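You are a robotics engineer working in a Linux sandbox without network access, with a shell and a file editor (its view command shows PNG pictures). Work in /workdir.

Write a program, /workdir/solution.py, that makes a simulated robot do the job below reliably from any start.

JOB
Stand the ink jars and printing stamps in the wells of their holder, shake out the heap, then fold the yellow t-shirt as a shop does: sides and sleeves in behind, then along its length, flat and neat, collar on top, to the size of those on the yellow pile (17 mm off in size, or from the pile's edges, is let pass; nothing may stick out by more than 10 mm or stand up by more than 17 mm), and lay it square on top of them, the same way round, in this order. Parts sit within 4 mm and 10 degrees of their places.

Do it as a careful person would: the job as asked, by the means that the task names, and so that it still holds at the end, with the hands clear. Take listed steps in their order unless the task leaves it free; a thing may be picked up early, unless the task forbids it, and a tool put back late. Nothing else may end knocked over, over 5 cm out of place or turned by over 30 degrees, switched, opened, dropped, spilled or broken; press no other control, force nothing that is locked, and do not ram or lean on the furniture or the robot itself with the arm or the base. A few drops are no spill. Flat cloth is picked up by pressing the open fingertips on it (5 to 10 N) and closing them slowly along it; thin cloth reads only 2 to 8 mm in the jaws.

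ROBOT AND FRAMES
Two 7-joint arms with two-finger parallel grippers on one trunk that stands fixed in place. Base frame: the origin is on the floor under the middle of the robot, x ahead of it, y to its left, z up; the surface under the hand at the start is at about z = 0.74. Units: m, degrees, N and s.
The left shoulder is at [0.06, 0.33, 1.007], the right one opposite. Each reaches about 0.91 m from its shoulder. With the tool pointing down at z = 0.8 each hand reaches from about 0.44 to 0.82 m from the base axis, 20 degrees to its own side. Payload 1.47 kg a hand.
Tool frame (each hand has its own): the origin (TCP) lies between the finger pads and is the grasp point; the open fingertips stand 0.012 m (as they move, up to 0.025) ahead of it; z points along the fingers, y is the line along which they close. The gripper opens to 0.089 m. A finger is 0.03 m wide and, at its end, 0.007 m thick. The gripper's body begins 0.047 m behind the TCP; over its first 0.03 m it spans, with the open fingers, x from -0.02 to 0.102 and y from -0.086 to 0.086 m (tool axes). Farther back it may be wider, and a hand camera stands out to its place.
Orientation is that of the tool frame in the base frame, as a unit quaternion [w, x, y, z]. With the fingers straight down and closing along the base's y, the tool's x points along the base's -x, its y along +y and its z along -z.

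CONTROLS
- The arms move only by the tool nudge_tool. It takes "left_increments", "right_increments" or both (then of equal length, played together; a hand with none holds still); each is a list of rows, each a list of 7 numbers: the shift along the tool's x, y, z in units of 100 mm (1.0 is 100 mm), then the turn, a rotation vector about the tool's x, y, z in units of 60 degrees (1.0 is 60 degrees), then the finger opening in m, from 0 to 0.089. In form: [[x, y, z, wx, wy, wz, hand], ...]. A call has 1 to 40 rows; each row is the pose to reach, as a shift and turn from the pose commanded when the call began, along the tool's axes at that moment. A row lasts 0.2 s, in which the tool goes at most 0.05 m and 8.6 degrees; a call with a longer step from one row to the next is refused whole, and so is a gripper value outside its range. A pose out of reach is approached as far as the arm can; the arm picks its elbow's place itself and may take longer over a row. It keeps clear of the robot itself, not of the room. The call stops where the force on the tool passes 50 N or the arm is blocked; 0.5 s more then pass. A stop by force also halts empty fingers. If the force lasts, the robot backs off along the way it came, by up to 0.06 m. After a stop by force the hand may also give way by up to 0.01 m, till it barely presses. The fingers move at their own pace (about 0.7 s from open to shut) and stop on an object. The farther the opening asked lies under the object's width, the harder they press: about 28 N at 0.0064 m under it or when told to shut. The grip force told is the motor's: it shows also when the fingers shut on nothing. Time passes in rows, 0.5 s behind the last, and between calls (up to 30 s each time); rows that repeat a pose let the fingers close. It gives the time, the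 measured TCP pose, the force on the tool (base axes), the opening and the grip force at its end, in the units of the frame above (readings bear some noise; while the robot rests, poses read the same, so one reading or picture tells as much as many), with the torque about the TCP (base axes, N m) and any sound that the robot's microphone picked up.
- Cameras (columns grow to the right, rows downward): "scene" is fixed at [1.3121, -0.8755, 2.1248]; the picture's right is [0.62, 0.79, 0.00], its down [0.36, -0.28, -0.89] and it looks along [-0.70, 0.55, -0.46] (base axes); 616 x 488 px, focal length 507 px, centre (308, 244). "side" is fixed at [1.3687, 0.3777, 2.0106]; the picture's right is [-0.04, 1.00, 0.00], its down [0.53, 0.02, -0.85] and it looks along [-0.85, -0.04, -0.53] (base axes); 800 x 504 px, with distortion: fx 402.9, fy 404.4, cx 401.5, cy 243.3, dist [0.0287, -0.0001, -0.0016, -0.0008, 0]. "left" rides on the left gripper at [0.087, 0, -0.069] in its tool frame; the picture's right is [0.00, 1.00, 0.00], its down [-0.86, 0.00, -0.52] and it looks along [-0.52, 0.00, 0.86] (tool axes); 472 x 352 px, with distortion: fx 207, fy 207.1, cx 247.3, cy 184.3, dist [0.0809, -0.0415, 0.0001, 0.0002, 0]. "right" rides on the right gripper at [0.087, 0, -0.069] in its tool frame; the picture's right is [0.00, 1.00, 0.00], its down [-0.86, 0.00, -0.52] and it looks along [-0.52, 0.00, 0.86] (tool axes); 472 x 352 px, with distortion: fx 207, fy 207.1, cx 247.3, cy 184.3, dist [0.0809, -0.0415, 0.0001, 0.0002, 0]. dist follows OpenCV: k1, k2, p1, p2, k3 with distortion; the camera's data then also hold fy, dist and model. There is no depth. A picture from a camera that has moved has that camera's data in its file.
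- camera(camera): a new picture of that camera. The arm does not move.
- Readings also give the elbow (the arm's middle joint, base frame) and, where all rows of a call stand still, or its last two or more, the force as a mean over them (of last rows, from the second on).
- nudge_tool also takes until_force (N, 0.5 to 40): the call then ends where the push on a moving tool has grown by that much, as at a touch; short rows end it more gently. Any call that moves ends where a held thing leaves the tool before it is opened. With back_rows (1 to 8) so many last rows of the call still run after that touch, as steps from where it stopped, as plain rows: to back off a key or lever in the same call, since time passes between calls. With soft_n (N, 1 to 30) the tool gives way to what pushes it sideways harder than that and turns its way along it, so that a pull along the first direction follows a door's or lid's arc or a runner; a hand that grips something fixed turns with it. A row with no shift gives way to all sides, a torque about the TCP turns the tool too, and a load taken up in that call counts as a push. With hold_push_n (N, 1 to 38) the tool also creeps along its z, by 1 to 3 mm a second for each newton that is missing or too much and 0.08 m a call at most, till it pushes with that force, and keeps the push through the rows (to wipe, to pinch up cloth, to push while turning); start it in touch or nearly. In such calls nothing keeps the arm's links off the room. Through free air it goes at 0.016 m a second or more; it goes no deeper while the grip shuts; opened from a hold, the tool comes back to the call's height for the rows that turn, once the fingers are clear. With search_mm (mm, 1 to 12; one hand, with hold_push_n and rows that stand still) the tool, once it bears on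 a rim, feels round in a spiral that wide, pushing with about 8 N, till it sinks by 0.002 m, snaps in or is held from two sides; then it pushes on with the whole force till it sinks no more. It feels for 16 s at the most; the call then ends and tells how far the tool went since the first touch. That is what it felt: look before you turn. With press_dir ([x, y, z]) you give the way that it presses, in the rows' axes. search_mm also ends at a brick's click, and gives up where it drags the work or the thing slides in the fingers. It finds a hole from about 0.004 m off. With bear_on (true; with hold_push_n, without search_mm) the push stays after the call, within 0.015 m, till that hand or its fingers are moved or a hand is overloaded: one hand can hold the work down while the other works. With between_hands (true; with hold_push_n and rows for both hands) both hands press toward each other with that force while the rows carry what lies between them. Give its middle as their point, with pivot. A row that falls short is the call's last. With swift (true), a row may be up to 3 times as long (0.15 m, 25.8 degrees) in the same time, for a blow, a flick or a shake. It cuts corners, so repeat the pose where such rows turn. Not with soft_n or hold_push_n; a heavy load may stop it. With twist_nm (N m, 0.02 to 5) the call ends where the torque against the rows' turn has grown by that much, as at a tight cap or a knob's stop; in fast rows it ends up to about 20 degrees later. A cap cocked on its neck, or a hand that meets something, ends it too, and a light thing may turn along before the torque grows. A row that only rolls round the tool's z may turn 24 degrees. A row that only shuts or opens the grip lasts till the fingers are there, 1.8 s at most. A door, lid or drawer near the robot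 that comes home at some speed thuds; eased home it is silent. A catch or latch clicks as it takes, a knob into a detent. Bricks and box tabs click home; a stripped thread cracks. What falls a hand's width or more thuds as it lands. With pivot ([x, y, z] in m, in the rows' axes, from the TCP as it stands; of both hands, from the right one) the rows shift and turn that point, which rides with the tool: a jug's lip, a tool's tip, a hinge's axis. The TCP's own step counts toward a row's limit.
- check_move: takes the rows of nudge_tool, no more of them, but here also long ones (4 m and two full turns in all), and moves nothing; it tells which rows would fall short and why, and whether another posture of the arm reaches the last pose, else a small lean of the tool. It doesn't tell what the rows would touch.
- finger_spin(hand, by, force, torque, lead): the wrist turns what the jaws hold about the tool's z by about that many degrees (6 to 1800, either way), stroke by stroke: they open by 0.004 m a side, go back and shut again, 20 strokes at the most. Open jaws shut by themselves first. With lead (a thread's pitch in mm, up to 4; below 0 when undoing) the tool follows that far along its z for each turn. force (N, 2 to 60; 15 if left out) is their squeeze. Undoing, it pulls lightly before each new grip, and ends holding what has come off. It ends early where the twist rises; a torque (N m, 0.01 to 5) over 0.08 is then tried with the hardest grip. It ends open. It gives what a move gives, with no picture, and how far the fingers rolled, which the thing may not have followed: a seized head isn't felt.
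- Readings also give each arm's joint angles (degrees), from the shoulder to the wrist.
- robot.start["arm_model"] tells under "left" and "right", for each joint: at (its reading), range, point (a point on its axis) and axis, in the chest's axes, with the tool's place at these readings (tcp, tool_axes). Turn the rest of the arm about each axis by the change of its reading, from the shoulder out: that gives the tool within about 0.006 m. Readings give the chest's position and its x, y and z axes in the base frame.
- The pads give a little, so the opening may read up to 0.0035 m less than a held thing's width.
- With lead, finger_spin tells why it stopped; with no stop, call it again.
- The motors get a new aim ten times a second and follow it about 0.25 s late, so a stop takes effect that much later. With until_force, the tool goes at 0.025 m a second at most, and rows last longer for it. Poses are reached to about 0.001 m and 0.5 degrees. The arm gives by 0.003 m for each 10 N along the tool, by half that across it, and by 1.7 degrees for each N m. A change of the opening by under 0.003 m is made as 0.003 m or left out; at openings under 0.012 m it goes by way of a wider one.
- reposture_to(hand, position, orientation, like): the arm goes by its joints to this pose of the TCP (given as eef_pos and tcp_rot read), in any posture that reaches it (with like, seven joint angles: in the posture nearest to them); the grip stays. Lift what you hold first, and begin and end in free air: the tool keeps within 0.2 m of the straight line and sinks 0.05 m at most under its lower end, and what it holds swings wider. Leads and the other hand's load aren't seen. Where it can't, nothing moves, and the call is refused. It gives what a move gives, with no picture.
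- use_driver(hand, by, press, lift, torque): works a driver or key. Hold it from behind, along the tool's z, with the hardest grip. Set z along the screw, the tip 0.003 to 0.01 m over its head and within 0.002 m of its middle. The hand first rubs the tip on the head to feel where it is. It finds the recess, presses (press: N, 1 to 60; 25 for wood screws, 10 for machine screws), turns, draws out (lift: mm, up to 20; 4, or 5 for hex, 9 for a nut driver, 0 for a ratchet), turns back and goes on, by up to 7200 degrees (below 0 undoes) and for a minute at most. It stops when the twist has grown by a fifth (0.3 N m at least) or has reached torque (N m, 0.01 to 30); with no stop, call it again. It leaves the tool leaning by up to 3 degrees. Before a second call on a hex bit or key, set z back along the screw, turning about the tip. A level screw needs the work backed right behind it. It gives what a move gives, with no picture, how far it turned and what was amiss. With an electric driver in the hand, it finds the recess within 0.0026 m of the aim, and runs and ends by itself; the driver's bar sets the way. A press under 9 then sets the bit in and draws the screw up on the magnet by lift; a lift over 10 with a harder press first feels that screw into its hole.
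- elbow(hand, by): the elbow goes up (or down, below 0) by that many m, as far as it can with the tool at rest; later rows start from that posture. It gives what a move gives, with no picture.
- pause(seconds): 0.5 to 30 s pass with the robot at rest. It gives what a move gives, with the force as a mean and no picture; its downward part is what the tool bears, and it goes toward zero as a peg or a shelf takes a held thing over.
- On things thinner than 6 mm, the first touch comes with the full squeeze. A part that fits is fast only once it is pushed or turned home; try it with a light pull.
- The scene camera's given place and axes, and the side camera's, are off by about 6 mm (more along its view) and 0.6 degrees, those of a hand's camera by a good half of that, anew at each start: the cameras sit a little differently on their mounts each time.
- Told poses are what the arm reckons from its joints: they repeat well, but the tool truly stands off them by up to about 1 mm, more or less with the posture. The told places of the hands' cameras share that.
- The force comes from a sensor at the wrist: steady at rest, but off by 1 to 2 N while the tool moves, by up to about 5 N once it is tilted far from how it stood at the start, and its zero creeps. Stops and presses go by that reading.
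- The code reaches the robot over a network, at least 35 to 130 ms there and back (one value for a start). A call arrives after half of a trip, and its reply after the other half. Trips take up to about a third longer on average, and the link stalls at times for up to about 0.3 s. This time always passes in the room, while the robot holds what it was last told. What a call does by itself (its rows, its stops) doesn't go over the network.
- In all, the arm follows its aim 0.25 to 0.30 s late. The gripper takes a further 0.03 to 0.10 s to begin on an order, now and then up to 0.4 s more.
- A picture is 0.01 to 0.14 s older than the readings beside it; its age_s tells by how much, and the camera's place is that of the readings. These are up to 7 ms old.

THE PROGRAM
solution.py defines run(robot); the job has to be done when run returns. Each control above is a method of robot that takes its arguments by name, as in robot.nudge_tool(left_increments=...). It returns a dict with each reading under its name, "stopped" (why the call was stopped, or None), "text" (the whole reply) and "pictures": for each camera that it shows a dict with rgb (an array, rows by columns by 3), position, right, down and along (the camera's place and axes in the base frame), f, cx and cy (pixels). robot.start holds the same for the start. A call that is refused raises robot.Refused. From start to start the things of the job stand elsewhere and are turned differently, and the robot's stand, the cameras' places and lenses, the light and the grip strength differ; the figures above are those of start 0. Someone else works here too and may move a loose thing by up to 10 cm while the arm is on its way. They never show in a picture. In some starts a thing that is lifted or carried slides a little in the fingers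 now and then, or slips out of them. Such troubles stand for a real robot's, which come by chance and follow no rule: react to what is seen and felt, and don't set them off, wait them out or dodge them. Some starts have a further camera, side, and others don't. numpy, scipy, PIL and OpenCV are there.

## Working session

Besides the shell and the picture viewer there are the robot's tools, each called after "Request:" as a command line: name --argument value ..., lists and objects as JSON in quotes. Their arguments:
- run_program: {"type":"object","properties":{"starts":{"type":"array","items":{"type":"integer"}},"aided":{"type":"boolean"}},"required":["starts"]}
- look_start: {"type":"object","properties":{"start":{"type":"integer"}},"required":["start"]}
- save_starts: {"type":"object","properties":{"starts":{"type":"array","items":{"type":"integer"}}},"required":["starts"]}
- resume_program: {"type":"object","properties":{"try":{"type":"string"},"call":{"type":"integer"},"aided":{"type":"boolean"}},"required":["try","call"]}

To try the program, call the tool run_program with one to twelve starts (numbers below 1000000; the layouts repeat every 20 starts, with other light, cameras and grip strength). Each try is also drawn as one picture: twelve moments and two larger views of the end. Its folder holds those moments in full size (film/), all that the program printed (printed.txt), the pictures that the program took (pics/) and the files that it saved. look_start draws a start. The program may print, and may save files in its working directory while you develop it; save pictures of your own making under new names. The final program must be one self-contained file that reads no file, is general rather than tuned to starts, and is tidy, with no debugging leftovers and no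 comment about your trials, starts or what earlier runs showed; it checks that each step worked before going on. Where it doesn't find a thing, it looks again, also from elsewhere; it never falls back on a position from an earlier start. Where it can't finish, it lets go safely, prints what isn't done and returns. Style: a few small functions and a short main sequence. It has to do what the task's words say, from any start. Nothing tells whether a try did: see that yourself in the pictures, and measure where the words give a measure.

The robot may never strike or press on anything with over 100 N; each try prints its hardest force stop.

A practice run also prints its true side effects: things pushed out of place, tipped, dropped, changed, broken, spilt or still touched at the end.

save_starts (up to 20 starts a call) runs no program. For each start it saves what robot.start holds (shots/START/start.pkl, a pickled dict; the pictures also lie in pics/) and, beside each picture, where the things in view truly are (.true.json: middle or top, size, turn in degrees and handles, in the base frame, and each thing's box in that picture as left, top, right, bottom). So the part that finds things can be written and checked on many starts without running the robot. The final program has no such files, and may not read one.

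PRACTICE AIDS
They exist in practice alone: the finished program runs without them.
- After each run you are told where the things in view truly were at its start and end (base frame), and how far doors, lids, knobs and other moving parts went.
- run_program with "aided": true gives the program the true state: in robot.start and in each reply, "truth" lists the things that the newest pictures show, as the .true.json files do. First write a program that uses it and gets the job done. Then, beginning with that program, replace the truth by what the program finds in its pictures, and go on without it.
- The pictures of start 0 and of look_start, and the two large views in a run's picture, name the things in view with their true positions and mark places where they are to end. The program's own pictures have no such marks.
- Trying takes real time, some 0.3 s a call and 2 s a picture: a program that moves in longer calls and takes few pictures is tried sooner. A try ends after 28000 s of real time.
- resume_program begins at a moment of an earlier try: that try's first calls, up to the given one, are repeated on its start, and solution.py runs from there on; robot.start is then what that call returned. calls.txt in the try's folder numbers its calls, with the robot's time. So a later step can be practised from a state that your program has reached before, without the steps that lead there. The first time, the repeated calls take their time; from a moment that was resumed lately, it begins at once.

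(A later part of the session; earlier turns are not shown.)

View /workdir/runs/007_start9/film.png

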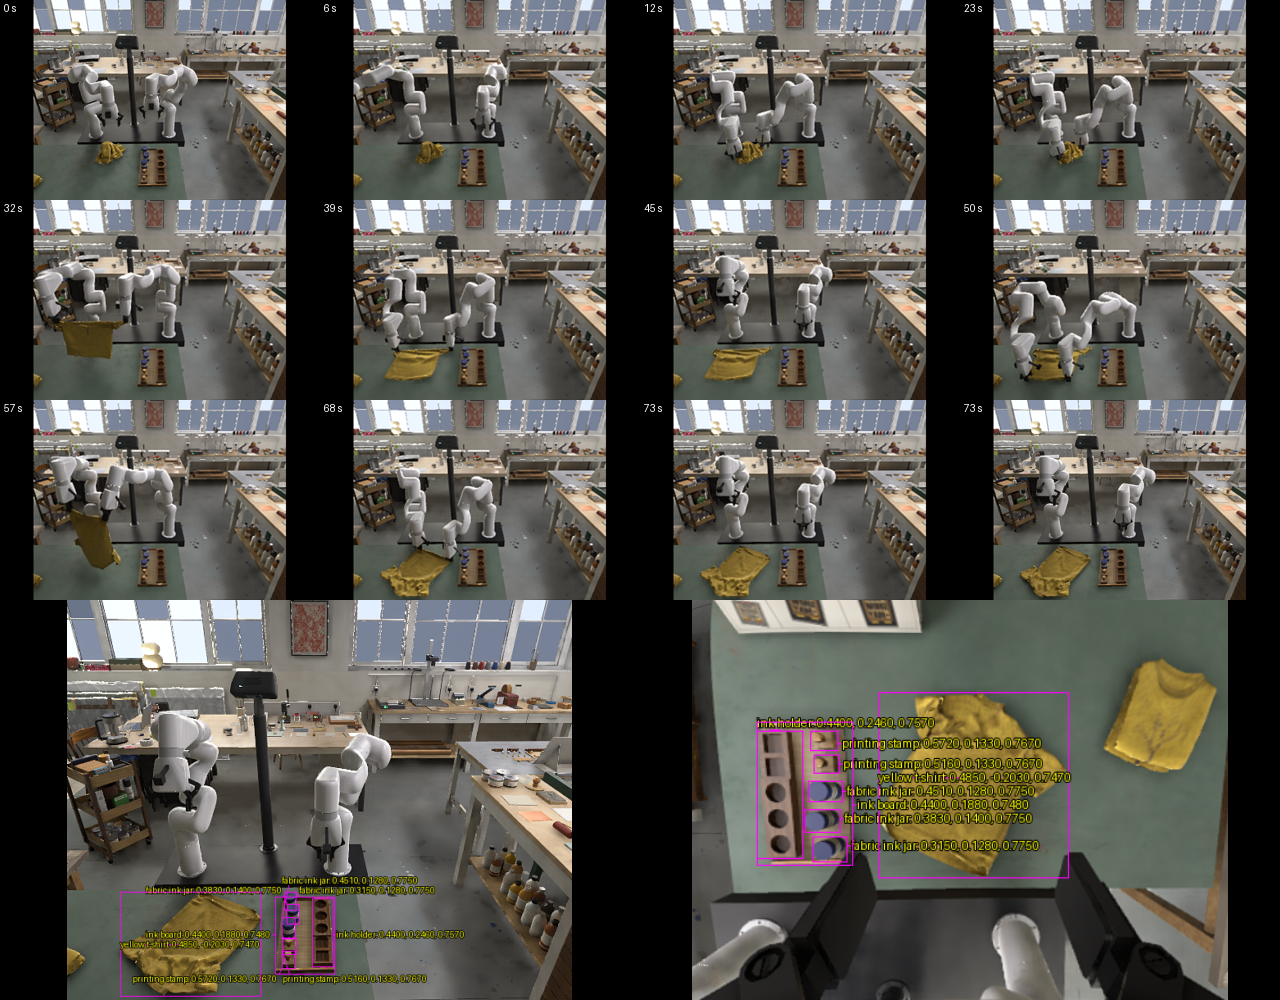

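```bash
cd /workdir; ls; ls dev runs; cat dev/c1_motion.py
```

```text
dev
pics
runs
shots
solution.py
start0
v
dev:
base.py
c1_motion.py
c2_vision.py
c3_cloth.py
d0_dev.py
e1.py
e2.py
e3.py
kin.py
load.py
m2.py
mk.py
mock.py
mont.py
omont.py

runs:
002_start0
003_start0
004_start1
004_start2
004_start3
004_start4
004_start5
004_start6
005_start0
005_start1
005_start2
005_start3
005_start7
005_start8
006_start0
006_start1
006_start10
006_start11
006_start2
006_start3
006_start4
006_start5
006_start6
006_start7
006_start8
006_start9
007_start0
007_start10
007_start12
007_start14
007_start15
007_start18
007_start19
007_start2
007_start4
007_start7
007_start8
007_start9
import cv2
import numpy as np
from scipy.ndimage import map_coordinates
from scipy.optimize import least_squares
from scipy.spatial.transform import Rotation

TABLE = 0.74
OPEN = 0.089
HEM = 0.313
HANDS = ("left", "right")
SIDE = {"left": 1, "right": -1}
SHOULDER = {"left": np.array([0.06, 0.33, 1.007]), "right": np.array([0.06, -0.33, 1.007])}


class Trouble(Exception):
    """A step did not go as planned."""


# ---------------------------------------------------------------- geometry

def unit(v):
    return np.asarray(v, float) / np.linalg.norm(v)


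def ray(degrees):
    return np.array([np.cos(np.radians(degrees)), np.sin(np.radians(degrees))])


def heading(v):
    return float(np.degrees(np.arctan2(v[1], v[0])))


def wrap(angle, span=360):
    return (angle + span / 2) % span - span / 2


def at(xy, z):
    return np.array([xy[0], xy[1], z], float)


def outward(hand, point):
    """Heading from the hand's shoulder to a point."""
    return heading(np.asarray(point)[:2] - SHOULDER[hand][:2])


def nearest_yaw(hand, point, yaw, span=360):
    """The yaw, give or take whole spans, that is farthest from the wrist's end stops."""
    return outward(hand, point) + wrap(yaw - outward(hand, point), span)


# ---------------------------------------------------------------- motion
# A hand's pose is a dict: tip (the lowest point of the fingers, under their middle), yaw (the
# heading of its camera side), lean (degrees by which the fingers swing along x and y) and grip.

def tool_rotation(yaw, lean):
    return Rotation.from_rotvec([lean[1], -lean[0], 0], degrees=True) * Rotation.from_euler("xz", [180, yaw], degrees=True)


def tip_offset(rotation, grip):
    """From the TCP to the tip."""
    axes = rotation.as_matrix()
    length = np.sqrt(0.055 ** 2 - max(grip / 2 - 0.009, 0) ** 2) - 0.03
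    return axes[:, 2] * length - [0, 0, 0.013 * abs(axes[2, 0]) + (grip / 2 + 0.005) * abs(axes[2, 1])]


def lean_to_reach(hand, tip, lean=(0, 0)):
    """The wanted lean, with as much added outwards or inwards as the arm needs to reach the tip."""
    leans = np.asarray(lean) + np.outer(np.arange(0, 70, 0.25), [1, -1]).reshape(-1, 1) * ray(outward(hand, tip))
    tilt = np.radians(np.linalg.norm(leans, axis=1, keepdims=True))
    fingers = np.hstack([np.radians(leans) * np.sinc(tilt / np.pi), -np.cos(tilt)])
    wrist = tip - 0.271 * fingers - SHOULDER[hand]
    span = np.hypot((wrist * fingers).sum(1), np.linalg.norm(np.cross(wrist, fingers), axis=1) - 0.076)
    return leans[np.argmin(np.abs(span - span.clip(0.17, 0.618)))]


class Arms:
    def __init__(self, robot):
        self.robot = robot
        self.state = robot.start
        self.grip = {hand: 0.0 if self.state[hand + "_grip_force"] > 5 else min(OPEN, self.gap(hand)) for hand in HANDS}

    def gap(self, hand):
        return self.state[hand + "_finger_gap"]

    def force(self, hand):
        return np.array(self.state[hand + "_ft_force"], float)

    def tcp(self, hand):
        return np.array(self.state[hand + "_eef_pos"], float), Rotation.from_quat(np.roll(self.state[hand + "_tcp_rot"], -1))

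    def pose(self, hand):
        position, rotation = self.tcp(hand)
        fingers = rotation.apply([0, 0, 1])
        lean = ray(heading(fingers)) * np.degrees(np.arctan2(np.hypot(*fingers[:2]), -fingers[2]))
        yaw = heading((rotation.inv() * tool_rotation(0, lean)).apply([1, 0, 0]))
        wound = outward(hand, position) + SIDE[hand] * self.state[hand + "_joint angles"][6]
        return dict(tip=position + tip_offset(rotation, self.grip[hand]), yaw=wound + wrap(yaw - wound), lean=lean, grip=self.grip[hand])

    def plan(self, legs, step, turn):
        """Rows of (TCP, rotation, grip) for each hand. A leg maps hands to the parts of their poses that change."""
        now = {hand: self.pose(hand) for leg in legs for hand in leg if hand in HANDS}
        rows = {hand: [] for hand in now}
        for leg in legs:
            goal = {hand: {key: np.asarray(value, float) for key, value in {**now[hand], **leg.get(hand, {})}.items()} for hand in now}

            def between(hand, share):
                tip, yaw, lean, grip = (now[hand][key] + share * (goal[hand][key] - now[hand][key]) for key in ("tip", "yaw", "lean", "grip"))
                rotation = tool_rotation(yaw, lean_to_reach(hand, tip, lean))
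                return tip - tip_offset(rotation, grip), rotation, float(np.clip(grip, 0, OPEN))

            shares = np.linspace(0, 1, 13)
            cost = np.full(12, leg.get("rows", 1) / 12.01)
            for hand in now:
                path = [between(hand, share) for share in shares]
                cost = np.maximum(cost, [max(np.linalg.norm(b[0] - a[0]) / leg.get("step", step), np.degrees((a[1].inv() * b[1]).magnitude()) / turn)
                                         for a, b in zip(path, path[1:])])
            total = np.append(0, np.cumsum(cost))
            for share in np.interp(np.linspace(0, total[-1], int(np.ceil(total[-1])) + 1)[1:], total, shares):
                for hand in now:
                    rows[hand].append(between(hand, share))
            now = goal
        return rows

    def send(self, rows, **options):
        """Plays the rows; each call's rows count from where the tools then are."""
        while rows[next(iter(rows))]:
            increments, limit = {}, 3 if options.get("swift") else 1
            lead = {hand: self.tcp(hand) for hand in rows}
            pieces = int(max(max(np.linalg.norm(rows[hand][0][0] - position) / 0.048, np.degrees((rotation.inv() * rows[hand][0][1]).magnitude()) / 8.3)
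                             for hand, (position, rotation) in lead.items()) / limit) + 1
            for hand, (position, rotation) in lead.items():
                chunk, rows[hand] = rows[hand][:41 - pieces], rows[hand][41 - pieces:]
                table = [np.concatenate([rotation.inv().apply(p - position) * 10, (rotation.inv() * r).as_rotvec(degrees=True) / 60, [grip]]) for p, r, grip in chunk]
                lead_in = [np.append(table[0][:6] * k / pieces, table[0][6]) for k in range(1, pieces)]
                increments[hand + "_increments"] = np.array(lead_in + table).tolist()
                lead[hand] = chunk[-1]
            self.state = self.robot.nudge_tool(**increments, **options)
            short = any(np.linalg.norm(self.tcp(hand)[0] - lead[hand][0]) > 0.012 for hand in rows)
            for hand in rows:
                cut = self.state["stopped"] or short
                self.grip[hand] = lead[hand][2] if not cut else 0.0 if self.state[hand + "_grip_force"] > 5 else min(OPEN, self.gap(hand))
            if self.state["stopped"] and "until_force" in options:
                return self.state["stopped"]
            if self.state["stopped"] or short:
                raise Trouble(self.state["stopped"] or "an arm fell short of its goal")
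        return None

    def move(self, *legs, step=0.044, turn=7.5, **options):
        return self.send(self.plan(legs, step, turn), **options)

    def picture(self, hand):
        return self.robot.camera(camera=hand)["pictures"][hand]
```

```bash
cd /workdir; cat dev/c2_vision.py; cat dev/c3_cloth.py
```

```text
# ---------------------------------------------------------------- seeing

CORNER, CELL, CELLS = np.array([0.1, -0.95]), 0.002, (420, 680)


def project(picture, points):
    """Pixels (column, row) of points in the base frame."""
    offset = np.asarray(points, float) - picture["position"]
    depth = np.maximum(offset @ picture["along"], 1e-3)
    x, y = offset @ picture["right"] / depth, offset @ picture["down"] / depth
    k1, k2, p1, p2, k3 = picture.get("dist", np.zeros(5))
    r2 = np.minimum(x * x + y * y, 2.4)
    radial = 1 + k1 * r2 + k2 * r2 ** 2 + k3 * r2 ** 3
    return np.stack([picture["cx"] + picture["f"] * (x * radial + 2 * p1 * x * y + p2 * (r2 + 2 * x * x)),
                     picture["cy"] + picture.get("fy", picture["f"]) * (y * radial + p1 * (r2 + 2 * y * y) + 2 * p2 * x * y)], -1)


def colours(picture, xy, z):
    """What the picture shows at a grid of places on the level plane at height z."""
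    pixels = project(picture, np.dstack([xy, np.full(xy.shape[:2], z)])).astype(np.float32)
    return cv2.remap(picture["rgb"].astype(np.float32), pixels, None, cv2.INTER_LINEAR)


def top_view(picture, z):
    return colours(picture, CORNER + CELL * np.indices(CELLS).transpose(1, 2, 0), z)


class Patch:
    """A yellow patch as seen from above."""

    def __init__(self, mask):
        mask = mask.astype(np.uint8)
        rim = max(cv2.findContours(mask, cv2.RETR_EXTERNAL, cv2.CHAIN_APPROX_NONE)[0], key=len)
        cv2.drawContours(mask, [rim], 0, 1, -1)
        self.rim = CORNER + CELL * rim[:, 0, ::-1]
        self.points = CORNER + CELL * np.argwhere(mask)
        self.centre = self.points.mean(0)
        self.area = mask.sum() * CELL ** 2
        inside, outside = (cv2.distanceTransform(m, cv2.DIST_L2, 5) for m in (mask, 1 - mask))
        self.field = cv2.GaussianBlur(np.where(mask, 0.5 - inside, outside - 0.5).astype(np.float32), (0, 0), 1) * CELL

    def distance(self, points):
        """How far the points lie outside the patch."""
        return map_coordinates(self.field, ((np.asarray(points) - CORNER) / CELL).T, order=1, mode="nearest")


def yellow_patches(picture, z):
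    red, green, blue = cv2.GaussianBlur(top_view(picture, z), (0, 0), 0.8).transpose(2, 0, 1)
    yellow = (red - blue > 0.42 * red + 4) & (green > 0.55 * red) & (green - blue > 0.35 * green)
    if yellow.any():
        yellow &= red - blue > 0.42 * np.median((red - blue)[yellow])
    count, labels, stats, _ = cv2.connectedComponentsWithStats(cv2.morphologyEx(yellow.astype(np.uint8), cv2.MORPH_OPEN, np.ones((3, 3))))
    return [Patch(labels == k) for k in range(1, count) if stats[k, 4] * CELL ** 2 > 0.012]


class Frame:
    """Flat coordinates on the table: v runs along a heading, u to the left of it."""

    def __init__(self, origin, course):
        self.origin, self.course = np.asarray(origin, float), course
        self.along, self.left = ray(course), ray(course + 90)

    def xy(self, u, v):
        return self.origin + np.multiply.outer(u, self.left) + np.multiply.outer(v, self.along)

    def uv(self, points):
        return (points - self.origin) @ self.left, (points - self.origin) @ self.along


def find_hem(patch):
    """Fits the hem and the body's two sides to the outline: a frame at the hem's middle, its width and the misfit."""
    across, up = np.linspace(-0.45, 0.45, 16), np.linspace(0.02, 0.19, 10)

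    def misfit(guess):
        frame, width = Frame(guess[:2], np.degrees(guess[2])), guess[3]
        outline = np.vstack([frame.xy(across * width, 0 * across), frame.xy(0 * up + width / 2, up), frame.xy(0 * up - width / 2, up)])
        beyond = frame.xy(1.3 * across * width, 0 * across - 0.025)
        return np.concatenate([patch.distance(outline), np.minimum(patch.distance(beyond) - 0.015, 0), [0.5 * (width - HEM)]])

    hull = cv2.approxPolyDP(cv2.convexHull(patch.rim.astype(np.float32)), 0.012, True)[:, 0].astype(float)
    fits = []
    for a, b in zip(hull, np.roll(hull, 1, 0)):
        course = heading(b - a) + 90
        course += 180 * (ray(course) @ (patch.centre - a) < 0)
        if np.linalg.norm(b - a) > 0.1:
            fits.append(least_squares(misfit, [*(a + b) / 2, np.radians(course), HEM], loss="soft_l1", f_scale=0.004, max_nfev=25).x)
    if not fits:
        return None, 0, 1
    best = min(fits, key=lambda fit: np.abs(misfit(fit)).mean())
    return Frame(best[:2], wrap(np.degrees(best[2]))), best[3], np.abs(misfit(best)).mean()


def print_strength(picture, frame):
    """How clearly the stem of the chest print, a greyer line up the middle of the front, shows."""
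    u, v = np.meshgrid(np.arange(-0.07, 0.07, CELL), np.arange(0.15, 0.27, CELL))
    red, green, blue = cv2.GaussianBlur(colours(picture, frame.xy(u, v), TABLE + 0.005), (0, 0), 1).transpose(2, 0, 1)
    yellowness = cv2.blur((red - blue) / (red + green + blue + 1), (1, 21))
    return float((1 - yellowness[:, 14:-14] / np.minimum(yellowness[:, 8:-20], yellowness[:, 20:-8]).clip(0.05)).max())

# ---------------------------------------------------------------- handling cloth

PARKED = {"left": dict(tip=[0.38, 0.26, 1.02], yaw=0, lean=(0, 0)), "right": dict(tip=[0.42, -0.5, 1.02], yaw=0, lean=(0, 0))}
WORK = Frame((0.305, -0.095), -27)


def rise(arms, height=0.88):
    return {hand: dict(tip=at(arms.pose(hand)["tip"], max(arms.pose(hand)["tip"][2], height))) for hand in HANDS}


def look(arms, xy=(0.42, -0.21), height=1.23):
    arms.move(rise(arms), dict(left=PARKED["left"], right=dict(tip=at(xy, height), yaw=0, lean=(25, 0), grip=OPEN)))
    return arms.picture("right")


def nearest_patch(picture, xy, z=TABLE + 0.005):
    return min(yellow_patches(picture, z), key=lambda patch: np.linalg.norm(patch.centre - xy))


def pinch(arms, grips, bite, top=0.004):
    """Takes cloth by its edge. grips: hand -> (place of the inner finger, direction to the edge, yaw, lean)."""
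    span = bite + 0.014

    def poses(z, gap, hands=grips):
        return {hand: dict(tip=at(place + out * (gap / 2 - 0.002), z[hand] if isinstance(z, dict) else z), yaw=nearest_yaw(hand, place, yaw), lean=lean, grip=gap)
                for hand, (place, out, yaw, lean) in grips.items() if hand in hands}

    arms.move(poses(TABLE + top + 0.1, span), poses(TABLE + top + 0.01, span))
    waiting = list(grips)
    while waiting:
        stop = arms.move(poses(TABLE - 0.008, span, waiting), step=0.004, until_force=4)
        if not stop:
            raise Trouble("the fingers met nothing")
        waiting = [hand for hand in waiting if hand not in stop] if len(waiting) > 1 else []
    pressed = {hand: arms.pose(hand)["tip"][2] - P.get("press", 0.0016) for hand in grips}
    arms.move(poses(pressed, span), {**poses(pressed, 0.006), "rows": 4}, {hand: dict(grip=0) for hand in grips})
    if min(arms.gap(hand) for hand in grips) < 0.001:
        raise Trouble("a pinch took no cloth")


def let_go(arms, ways, sweep):
    """Opens, and brushes the pinched edge flat. ways: hand -> the direction in which the edge is to fall."""
    tips = {hand: arms.pose(hand)["tip"] for hand in ways}

    def leg(shift, lift):
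        return {hand: dict(tip=tips[hand] + at(way * shift, lift), grip=0.03) for hand, way in ways.items()}

    arms.move({**leg(0.011, 0), "rows": 2}, {**leg(0.011 + sweep, 0.002), "step": 0.015}, leg(0.015 + sweep, 0.05))


def pair(frame, v, z, width):
    apart = np.clip((0.26 - width) * 150, 0, 18) * frame.left
    return {hand: dict(tip=at(frame.xy(SIDE[hand] * width / 2, v), z), lean=-SIDE[hand] * apart) for hand in HANDS}


def shake_and_lay(arms, frame, hang, bite, widest):
    """Both hands hold an edge: lifts it, pulls it taut, shakes the cloth and draws it out flat, ending at the frame's origin."""
    def width():
        return np.linalg.norm(arms.pose("left")["tip"] - arms.pose("right")["tip"])

    turned = {hand: dict(yaw=nearest_yaw(hand, frame.xy(SIDE[hand] * 0.14, 0), frame.course + 90)) for hand in HANDS}
    high = pair(frame, hang / 2, TABLE + hang + 0.05, min(width(), widest - 0.06))
    arms.move(rise(arms, 0.82), {hand: {**high[hand], **turned[hand]} for hand in HANDS})
    arms.move(pair(frame, hang / 2, TABLE + hang + 0.05, widest), step=0.005, until_force=P.get("taut", 2.5))
    taut = width() - 0.005
    log("taut", round(taut, 3))
    arms.move(*(pair(frame, hang / 2, TABLE + hang + z, taut) for z in (0.12, 0.01, 0.12, 0.02)), step=0.12, swift=True)
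    arms.move(pair(frame, hang - 0.02, TABLE + hang + 0.02, taut), {"rows": 3}, pair(frame, hang - 0.02, TABLE + hang - 0.03, taut),
              pair(frame, bite + 0.04, TABLE + 0.035, taut), pair(frame, bite, TABLE + 0.008, taut - 0.004), step=0.036)
    let_go(arms, {hand: -frame.along for hand in HANDS}, bite)


def spread_by_tips(arms, patch):
    """Takes the two ends of the heap that lie farthest apart, and lays it out by them."""
    hull = cv2.convexHull(patch.rim.astype(np.float32))[:, 0].astype(float)
    apart = np.linalg.norm(hull[:, None] - hull[None], axis=2)
    ends = sorted(hull[list(np.unravel_index(apart.argmax(), apart.shape))], key=lambda end: -end[1])
    grips = {}
    for hand, end in zip(HANDS, ends):
        out = unit(end - patch.points[np.linalg.norm(patch.points - end, axis=1) < 0.04].mean(0))
        grips[hand] = (end - out * 0.028, out, nearest_yaw(hand, end, heading(out) + 90, 180), (0, 0))
    pinch(arms, grips, 0.028, 0.02)
    shake_and_lay(arms, Frame((0.26, -0.2), 0), 0.32, 0.02, 0.56)


def spread_by_hem(arms, frame, width):
    bite = P["bite"]
    corners = sorted((frame.xy(side * (width / 2 - 0.02), bite + 0.003) for side in (1, -1)), key=lambda corner: -corner[1])
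    yaw = wrap(frame.course, 180) + 90
    pinch(arms, {hand: (corner, -frame.along, yaw, (0, 0)) for hand, corner in zip(HANDS, corners)}, bite)
    shake_and_lay(arms, WORK, 0.42, bite, 0.33)


def fold_over(arms, grips, way, bite, top, land, bulge=0.12):
    """grips: hand -> (place, how far it is to go, yaw, lean). The edge goes up over the fold line and is drawn down flat."""
    pinch(arms, {hand: (place, -way, yaw, lean) for hand, (place, travel, yaw, lean) in grips.items()}, bite, top)
    legs = [{hand: dict(tip=at(place + way * travel * share, TABLE + top + (land - top) * share + travel * lift), lean=np.array(lean) + way * roll * P.get("roll", 0))
             for hand, (place, travel, yaw, lean) in grips.items()}
            for share, lift, roll in ((0.08, 0.2, 0), (0.3, 0.42, 0), (0.5, 0.47, -0.3), (0.75, 0.28, -0.7), (0.93, 0.08, -1), (1, 0, -1))]
    arms.move(*legs, step=0.028)
    let_go(arms, {hand: way for hand in grips}, bite)


def side_grips(patch, frame, side, bite):
    """Where to take the hem's corner and the end of the sleeve on one side, as (u, v)."""
    u, v = frame.uv(patch.rim)
    u = u * side
    reach = np.where(v > 0.2, u * 0.85 - v * 0.5, -1)
    end = (reach > reach.max() - 0.015) & (u > 0.16) if u.max() > 0.18 else (v > 0.25) & (u > u[v > 0.25].max() - 0.01)
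    sleeve_v = (v[end].min() + v[end].max()) / 2 + 0.005
    return [(u[abs(v - place) < 0.006].max() - 0.002 - bite, place) for place in (0.022, sleeve_v)]


def fold_side(arms, patch, frame, side, line=0.091):
    bite = P["bite"] + 0.004
    spots = side_grips(patch, frame, side, bite)
    log("side", side, np.round(spots, 3).tolist())
    grips = {hand: (frame.xy(side * u, v), 2 * (u - line), frame.course, (0, 0)) for hand, (u, v) in zip(HANDS, spots)}
    fold_over(arms, grips, -side * frame.left, bite, 0.004, 0.013 if side == 1 else 0.016)


def turn_over(arms, patch, frame):
    spots = side_grips(patch, frame, 1, 0.025)
    pinch(arms, {hand: (frame.xy(u, v), frame.left, frame.course, (0, 0)) for hand, (u, v) in zip(HANDS, spots)}, 0.025)
    legs = [{hand: dict(tip=at(frame.xy(u - across * (u + end), v), TABLE + 0.01 + up * (u + end))) for hand, (u, v), end in zip(HANDS, spots, (0.13, 0.2))}
            for across, up in ((0.25, 0.5), (0.1, 1.08), (-0.05, 1.08), (0.05, 0.92), (1, 0))]
    arms.move(*legs, step=0.036)
    let_go(arms, {hand: -frame.left for hand in HANDS}, 0.02)


def extent(patch, frame):
    """The patch's sides and ends in the frame: least and greatest u, least and greatest v."""
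    u, v = frame.uv(patch.points)
    rows = np.arange(v.min() + 0.03, v.max() - 0.04, 0.01)
    low, high = (np.median([pick(u[abs(v - row) < 0.003]) for row in rows]) for pick in (np.min, np.max))
    columns = np.arange(low + 0.02, high - 0.02, 0.005)
    return low + 0.002, high - 0.002, np.percentile([v[abs(u - c) < 0.003].min() for c in columns], 20) + 0.002, np.percentile([v[abs(u - c) < 0.003].max() for c in columns], 90) - 0.002
```

```bash
cd /workdir; cat dev/d0_dev.py; cat dev/e3.py; cat dev/mk.py; cat dev/load.py; cat dev/omont.py
```

```text
import pickle, time, traceback
P = {}
def log(*a):
    with open("log.txt", "a") as f: print(*a, file=f)
class Spy:
    def __init__(s, robot):
        s.r, s.start, s.Refused, s.k, s.n, s.truth, s.all = robot, robot.start, robot.Refused, 0, 0, None, None
        global SPY; SPY = s
    def __getattr__(s, name):
        def call(**kw):
            t = time.time(); r = getattr(s.r, name)(**kw); s.k += 1
            if name == "camera":
                s.all = r.get("truth")
                for x in r.get("truth", []):
                    if x["name"] == "yellow t-shirt": s.truth = x
                    if x["name"].startswith("folded") and x["centre"][2] > 0.76: s.pile = x
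                return r
            hs = [h for h in HANDS if h + "_increments" in kw or kw.get("hand") == h]
            log(f"  [{s.k} {time.time()-t:.0f}s t={r.get('t')} {(r.get('stopped') or '')[:70]}]", " ".join(f"{h[0].upper()}{np.round(r[h+'_eef_pos'],3).tolist()} g{r[h+'_finger_gap']} F{r[h+'_ft_force']} q{np.round(r[h+'_joint angles']).astype(int).tolist()}".replace(", ", ",") for h in hs))
            return r
        return call
def snap(p, name):
    SPY.n += 1; q = dict(p, call=SPY.k, all=SPY.all)
    if SPY.truth: q["truth"] = SPY.truth
    log("SNAP", SPY.n, name, "call", SPY.k, SPY.truth and SPY.truth["top_z"])
    pickle.dump(q, open(f"shot_{SPY.n:03d}_{name}.pkl", "wb")); return p
def run(robot):
    arms = Arms(Spy(robot))
    try: body(arms, start_no(robot))
    except Exception as e:
        log(traceback.format_exc()); print("EXC", repr(e)[:150])

VARS = {2: (0, .02, 1), 4: (1, .02, 1), 7: (0, .015, 1), 8: (1, .015, 1), 9: (0, .025, 2), 10: (1, .025, 2), 12: (0, .02, 2), 14: (1, .02, 2), 15: (1, .02, 4), 18: (0, .02, 4), 19: (1, .02, 2), 0: (0, .02, 2)}

def two_grips(frame, spots, out, yaw, apart, tilt=14):
    return {h: (frame.xy(*s), out, yaw, -apart * SIDE[h] * tilt) for h, s in zip(HANDS, spots)}

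def drag_to_pile(arms, centre, lead, half, pile, bite, flip=False):
    """lead: heading of the side that goes first"""
    pc, final = np.array(pile["centre"][:2]), pile["yaw"]
    final = lead + wrap(final - lead + 60) - 60
    D = 0.11
    place = centre + ray(lead) * (half - bite) * (-1 if flip else 1)
    yaw = lead + 90
    if abs(wrap(yaw - outward("right", place))) > 150: yaw -= 180
    yaw = nearest_yaw("right", place, yaw)
    pinch(arms, {"right": (place, ray(lead) * (-1 if flip else 1), yaw, (0, 0))}, bite, 0.02)
    snap(arms.picture("right"), "raw")
    R = lambda xy, z, course: {"right": dict(tip=at(xy, z), yaw=yaw + course - lead, lean=(0, 0))}
    legs = []
    if flip:
        r = 2 * half - bite
        legs += [R(place + ray(lead) * 2 * r * s, TABLE + 0.012 + 2 * r * z, lead) for s, z in ((0.08, 0.2), (0.3, 0.42), (0.5, 0.47), (0.75, 0.28), (1, 0.03))]
        place = place + ray(lead) * 2 * r
    pivot, course = place - ray(lead) * D, lead
    end = pc + ray(final) * (half - bite) - ray(final) * D
    gate = end - ray(final) * 0.22
    for _ in range(60):
        if np.linalg.norm(gate - pivot) < 0.03 or (gate - pivot) @ ray(final) < 0.02: break
        want = wrap(heading(gate - pivot) - course + 60) - 60
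        course += np.clip(want, -10, 10); pivot = pivot + ray(course) * (0.008 if abs(want) > 10 else 0.02)
        legs.append(R(pivot + ray(course) * D, TABLE + 0.015, course))
    high = 0.782 + P["climb"]
    legs += [R(gate + ray(final) * D, high, final), R(end + ray(final) * (D - 0.03), high, final), R(end + ray(final) * D, 0.782 + 0.008, final)]
    arms.move(*legs, step=0.02)
    let_go(arms, {"right": ray(final)}, bite)

def body(arms, n):
    second, P["bite"], end = VARS[n]
    P["climb"] = (0.02, 0.04)[n % 2]; P["roll"] = 20 if n in (4, 9, 14, 18, 19) else 0
    snap(look(arms, (0.5, -0.62), 1.1), "pile0"); pile = arms.robot.pile
    pic = snap(look(arms, (0.33, -0.14), 1.06), "heap")
    spread_by_tips(arms, nearest_patch(pic, (0.32, -0.14)))
    name = "A"
    for k in range(5):
        pic = snap(look(arms), name); patch = nearest_patch(pic, (0.45, -0.2))
        frame, width, misfit = find_hem(patch); face = print_strength(pic, frame)
        log(name, "misfit %.4f course %.0f width %.3f print %.3f" % (misfit, frame.course, width, face))
        if name == "A" or name == "F" or (second and name == "B" and face < 0.07):
            spread_by_hem(arms, frame, width); name = "B" if name == "A" else "C"
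        elif face > 0.07:
            turn_over(arms, patch, frame); name = "F"
        else: break
    u, v = frame.uv(patch.points); frame = Frame(frame.origin, frame.course)
    for side in (1, -1):
        fold_side(arms, patch, frame, side)
        pic = snap(look(arms, (0.43, -0.19), 1.17), "S"); patch = nearest_patch(pic, (0.5, -0.2), TABLE + 0.008)
    u0, u1, v0, v1 = extent(patch, frame); log("strip", np.round([u0, u1, v0, v1], 3))
    bite = 0.03
    if end == 1:
        fold = v1 - 0.222
        g = two_grips(frame, [(u1 - 0.024, v1 - 0.012 - bite), (u0 + 0.024, v1 - 0.012 - bite)], None, frame.course + 90, frame.left)
        fold_over(arms, {h: (p, 2 * (v1 - 0.012 - bite - fold) - 0.01, y, l) for h, (p, _, y, l) in g.items()}, -frame.along, bite, 0.01, 0.012)
    else:
        fold = v1 - 0.222
        g = two_grips(frame, [(u1 - 0.02, v0 + bite), (u0 + 0.02, v0 + bite)], None, frame.course + 90, frame.left)
        fold_over(arms, {h: (p, 2 * (fold - v0 - bite) - 0.005, y, l) for h, (p, _, y, l) in g.items()}, frame.along, bite, 0.01, 0.026)
    pic = snap(look(arms, (0.42 if end == 1 else 0.55, -0.18), 1.08), "L"); patch = nearest_patch(pic, (0.5, -0.2), TABLE + 0.015)
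    u0, u1, v0, v1 = extent(patch, frame); log("packet", np.round([u1 - u0, v1 - v0], 3))
    bite = 0.035
    if end == 2:
        g = two_grips(frame, [(u0 + bite, v0 + 0.03), (u0 + bite, v1 - 0.055)], -frame.left, frame.course, -frame.along)
        pinch(arms, g, bite, 0.025)
        r = u1 - u0 - bite
        arms.move(*[{h: dict(tip=at(p + frame.left * r * s, TABLE + 0.01 + r * z)) for h, (p, _, y, l) in g.items()} for s, z in ((0.15, 0.6), (0.2, 1.0), (0.05, 1.05), (0.15, 0.9), (0.85, 0.2), (1.0, 0.03))], step=0.035)
        let_go(arms, {h: frame.left for h in HANDS}, bite)
        pic = snap(look(arms, (0.55, -0.18), 1.08), "M"); patch = nearest_patch(pic, (0.5, -0.2), TABLE + 0.015)
        u0, u1, v0, v1 = extent(patch, frame); log("flipped", np.round([u1 - u0, v1 - v0], 3))
    centre = frame.xy((u0 + u1) / 2, (v0 + v1) / 2)
    drag_to_pile(arms, centre, frame.course + (90 if end == 1 else -90), (u1 - u0) / 2, pile, bite, flip=end == 4)
    pc = np.array(pile["centre"][:2])
    snap(look(arms, pc - [0.03, 0], 1.08), "pile1")
    arms.move({"right": dict(tip=at(pc + [-0.02, 0.2], 0.80), yaw=-90, lean=(0, -50))}); snap(arms.picture("right"), "raw")
import sys, pickle, glob
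K={tuple(pickle.load(open(f'/workdir/shots/{i}/start.pkl','rb'))['left_eef_pos'][:2]):i for i in range(20)}
src=''.join(open(f).read()+'\n' for f in sorted(glob.glob('/workdir/dev/c[0-9]_*.py'))+['/workdir/dev/d0_dev.py']+sys.argv[1:])
src+=f"\nKEYS={K}\ndef start_no(robot):\n    p=robot.start['left_eef_pos']\n    return KEYS[min(KEYS,key=lambda k:abs(k[0]-p[0])+abs(k[1]-p[1]))]\n"
compile(src,'s','exec'); open('/workdir/solution.py','w').write(src)
import glob,pickle,sys,time,os
for f in sorted(glob.glob('/workdir/dev/c[0-9]_*.py')): exec(compile(open(f).read(),f,'exec'))
def L(f): return pickle.load(open(f,'rb'))
import sys, glob, os
sys.path.insert(0,'/workdir/dev')
from base import *
# omont out scale rundir...  : one row per run, ortho of each shot
out,sc=sys.argv[1],float(sys.argv[2]); pat=os.environ.get('PAT','shot*')
rows=[]
X=eval(os.environ.get('X','(0.17,0.83)')); Y=eval(os.environ.get('Y','(-0.58,0.14)')); RS=0.002/sc
for d in sys.argv[3:]:
    T=[]
    for f in sorted(glob.glob(d+'/'+pat+'.pkl')):
        p=pickle.load(open(f,'rb'))
        if p['along'][2]<-0.75 and 'raw' not in f:
            Y0=Y
            if 'pile' in f: Y=(-0.68-(Y[1]-Y[0])/2,-0.68+(Y[1]-Y[0])/2)
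            im=ortho(p,z=float(os.environ.get('Z',0.745)),x=X,y=Y,res=RS)[...,::-1].copy()
            if 'truth' in p:
                t=p['truth']
                for q,c in zip(t['own_corners']+[t['neck']],[(0,0,255),(255,0,255),(255,0,0),(255,255,0),(255,255,255)]):
                    cv2.circle(im,(int((q[1]-Y[0])/RS),int((q[0]-X[0])/RS)),4,c,1)
            Y=Y0
        else: im=cv2.resize(p['rgb'][...,::-1],(len(np.arange(*Y,RS)),len(np.arange(*X,RS))),interpolation=cv2.INTER_AREA)
        cv2.putText(im,d.split('_')[-1]+' '+os.path.basename(f)[5:-4],(3,12),0,0.42,(255,255,255),1); T.append(im)
    if T: rows.append(np.hstack([t[:min(u.shape[0] for u in T)] for t in T]))
W=max(r.shape[1] for r in rows); K=int(os.environ.get('K',1))
rows=[cv2.copyMakeBorder(r,0,0,0,W-r.shape[1],0) for r in rows]
while len(rows)%K: rows.append(rows[0]*0)
rows=[np.hstack(rows[i:i+K]) for i in range(0,len(rows),K)]; W*=K
cv2.imwrite(out,np.vstack([cv2.copyMakeBorder(r,0,0,0,W-r.shape[1],0) for r in rows]))
```

```bash
cd /workdir; cat dev/mock.py; cat dev/m2.py; ls runs/007_start9 runs/006_start3; python dev/omont.py v/m.png 0.75 runs/007_start9 runs/007_start10 runs/007_start12 runs/007_start18; python -c "
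import cv2; print(cv2.imread('/workdir/v/m.png').shape)"
```

```text
"""Kinematic stand-in for the robot: checks row limits, reach and arm clearance; pictures come from a callback."""
import sys, pickle, numpy as np, cv2
sys.path.insert(0,'/workdir/dev')
from kin import fk, M, Rot
import base
class Refused(Exception): pass
def ik(h,p,R,q0):
    q=np.array(q0,float); rg=np.array(M[h]['range'])
    for it in range(40):
        pp,RR,P,A=fk(h,q)
        e=np.r_[p-pp,0.3*Rot.from_matrix(R@RR.T).as_rotvec()]
        if np.linalg.norm(e)<3e-4 and it: break
        J=np.vstack([np.cross(A,pp-P).T,0.3*A.T]); Ji=J.T@np.linalg.inv(J@J.T+5e-4*np.eye(6))
        dq=Ji@e
        if it==0: dq+=(np.eye(7)-Ji@J)@np.radians([0,0,-0.15*q[2],0,0,0,0])
        dq*=min(1,0.3/max(1e-9,np.abs(dq).max())); q=np.clip(q+np.degrees(dq),rg[:,0],rg[:,1])
    return q
def spheres(h,q,g):
    p,R,P,A=fk(h,q); S=[]
    for a,b,r in ((P[0]-[0,0,.25],P[0],.06),(P[0],P[3],.06),(P[3],P[4],.052),(P[4],P[6],.05),(P[6],p-R[:,2]*.1,.045)):
        S+=[(*(a+(b-a)*k),r) for k in np.linspace(0,1,8)]
    for v,r in (([.08,0,-.07],.028),([.04,0,-.07],.025),([0,g/2+.015,-.05],.022),([0,-g/2-.015,-.05],.022),([0,g/2,.005],.015),([0,-g/2,.005],.015)): S.append((*(p+R@v),r))
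    return np.array(S)
class Mock:
    Refused=Refused
    def __init__(s,n,scene):
        s.start=pickle.load(open(f'/workdir/shots/{n}/start.pkl','rb')); s.scene=scene; s.t=0; s.k=0
        s.q={h:np.array(s.start[h+'_joint angles']) for h in M}; s.g={h:.089 for h in M}; s.f={h:0 for h in M}
    def read(s,stopped=None):
        r={'t':round(s.t,1),'stopped':stopped,'pictures':{},'text':''}
        for h in M:
            p,R,P,A=fk(h,s.q[h]); x,y,z,w=Rot.from_matrix(R).as_quat()
            r.update({h+'_eef_pos':p.round(4).tolist(),h+'_tcp_rot':[w,x,y,z],h+'_ft_force':[0,0,s.f[h]],h+'_torque':[0,0,0],h+'_finger_gap':round(max(s.g[h],s.scene.held(h,p)),4),h+'_grip_force':20.*(s.g[h]==0),h+'_joint angles':s.q[h].round(1).tolist(),h+'_elbow':P[3].tolist()})
        return r
    def nudge_tool(s,left_increments=None,right_increments=None,swift=False,until_force=None,**kw):
        s.k+=1; I={h:np.array(v) for h,v in (('left',left_increments),('right',right_increments)) if v is not None}
        P0={h:fk(h,s.q[h])[:2] for h in I}; m=3 if swift else 1; clear=9; short=0; stop=None; s.f={h:0 for h in M}
        for h,v in I.items():
            assert 1<=len(v)<=40 and (v[:,6]>=0).all() and (v[:,6]<=0.089).all(), v[:,6]
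            d=np.linalg.norm(np.diff(np.vstack([np.zeros(3),v[:,:3]]),axis=0),axis=1).max()/10
            R=Rot.from_rotvec(np.vstack([np.zeros(3),v[:,3:6]])*60,degrees=True); a=np.degrees((R[:-1].inv()*R[1:]).magnitude()).max()
            if d>0.05*m or a>8.6*m: raise Refused(f'{h} step {d} {a}')
        for i in range(len(v)):
            for h,v in I.items():
                p=P0[h][0]+P0[h][1]@v[i,:3]/10; R=P0[h][1]@Rot.from_rotvec(v[i,3:6]*60,degrees=True).as_matrix()
                s.q[h]=ik(h,p,R,s.q[h]); s.g[h]=v[i,6]; pp,RR=fk(h,s.q[h])[:2]
                e=np.linalg.norm(pp-p)+0.1*Rot.from_matrix(R@RR.T).magnitude()
                if e>short: short=e; where=(h,p.round(2),s.q[h].round())
                if until_force and (pp+RR[:,2]*.025)[2]-.013*abs(RR[2,0])-(s.g[h]/2+.005)*abs(RR[2,1])<0.744: stop='touch '+h; s.f[h]=3
            A,B=(spheres(h,s.q[h],s.g[h]) for h in M)
            clear=min(clear,(np.linalg.norm(A[:,None,:3]-B[None,:,:3],axis=2)-A[:,None,3]-B[None,:,3]).min()); s.t+=.2
            if until_force and until_force<4 and len(I)==2 and i==min(len(v)-1,18 if len(v)>15 else 4): stop='taut'
            if stop: break
        s.t+=.6
        if short>0.004: print('  MOCK',s.k,'short',round(short,3),*where)
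        if clear<0.02: print('  MOCK',s.k,'clearance',round(clear,3),{h:fk(h,s.q[h])[0].round(2).tolist() for h in M})
        return s.read(stop)
    def pause(s,seconds): s.k+=1; s.t+=seconds; return s.read()
    def camera(s,camera):
        s.k+=1; pic=dict(s.start['pictures'][camera])
        if camera in M:
            p,R=fk(camera,s.q[camera])[:2]
            pic.update(position=p+R@[.087,0,-.069],right=R@[0,1,0],down=R@[-.857,0,-.515],along=R@[-.515,0,.857])
        im=np.zeros_like(pic['rgb']); im[:]=(85,100,80); polys,truth=s.scene.show()
        for poly,col in polys: cv2.fillPoly(im,[(base.project(pic,poly)*16).astype(np.int32)],col,cv2.LINE_AA,4)
        pic['rgb']=im
        return {'stopped':None,'pictures':{camera:pic},'truth':truth}
import sys,os; sys.path[:0]=['/workdir/dev','/workdir']
from mock import *
import solution as S
os.makedirs('/tmp/m',exist_ok=True); os.chdir('/tmp/m')
def place(P,o,head):
    a=base.ray(head); s=base.ray(head+90); return np.array([[*(np.array(o)+u*s+v*a),0.745] for u,v in P])
half=[(.155,0),(.155,.26),(.20,.245),(.245,.337),(.16,.39),(.05,.42)]
full=half+[(-u,v) for u,v in half[::-1]]
box=lambda a,b:[(.094,a),(.094,b),(-.094,b),(-.094,a)]
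class Sc:
    s=0
    def held(s,h,p): return .004
    def show(s):
        name=sys._getframe(4).f_locals.get('name') if False else None
        f=sys._getframe()
        while f.f_code.co_name!='body': f=f.f_back
        v=f.f_locals; o,hd=S.WORK.origin,S.WORK.course
        pile={'name':'folded','centre':[(.46,.65)[n%2],(-.63,-.76)[n//2%2],.771],'yaw':(-56,-118)[n//4%2]}
        if 'name' not in v: P,o,hd=[(0,0),(.09,.11),(0,.24),(-.1,.1)],(.385,-.255),121
        elif v['name']=='A' and 'side' not in v: P,o,hd=[(.155,0),(.155,.25),(.25,.3),(-.25,.3),(-.155,.25),(-.155,0)],(.54,-.2),180
        elif 'side' not in v: P=full
        elif 'u0' not in v: P=[(np.clip(u,-.094 if v['side']<0 else -1,.094),w) for u,w in full]
        else: P=box(-.02,.2) if v['end']==1 else box(.19,.42)
        return [(place(P,o,hd),(150,115,25))],[pile]
ps=S.print_strength
for n in map(int,sys.argv[1:]):
    cnt=[0]
    def fake(*a): cnt[0]+=1; return 0.1 if n==0 and cnt[0]==2 else 0
    S.print_strength=fake
    print('start',n); open('log.txt','w'); m=Mock(n,Sc()); S.run(m); print(m.t)
runs/006_start3:
calls.txt
film
film.png
log.txt
pics
printed.txt
shot_001_pile0.pkl
shot_002_heap.pkl
shot_003_A.pkl
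shot_004_B.pkl
shot_005_S.pkl
shot_006_S.pkl
shot_007_L.pkl
shot_008_raw.pkl
shot_009_raw.pkl
shot_010_pile1.pkl
shot_011_raw.pkl
solution.py

runs/007_start9:
calls.txt
film
film.png
log.txt
pics
printed.txt
shot_001_pile0.pkl
shot_002_heap.pkl
shot_003_A.pkl
shot_004_B.pkl
solution.py
(992, 3240, 3)
```

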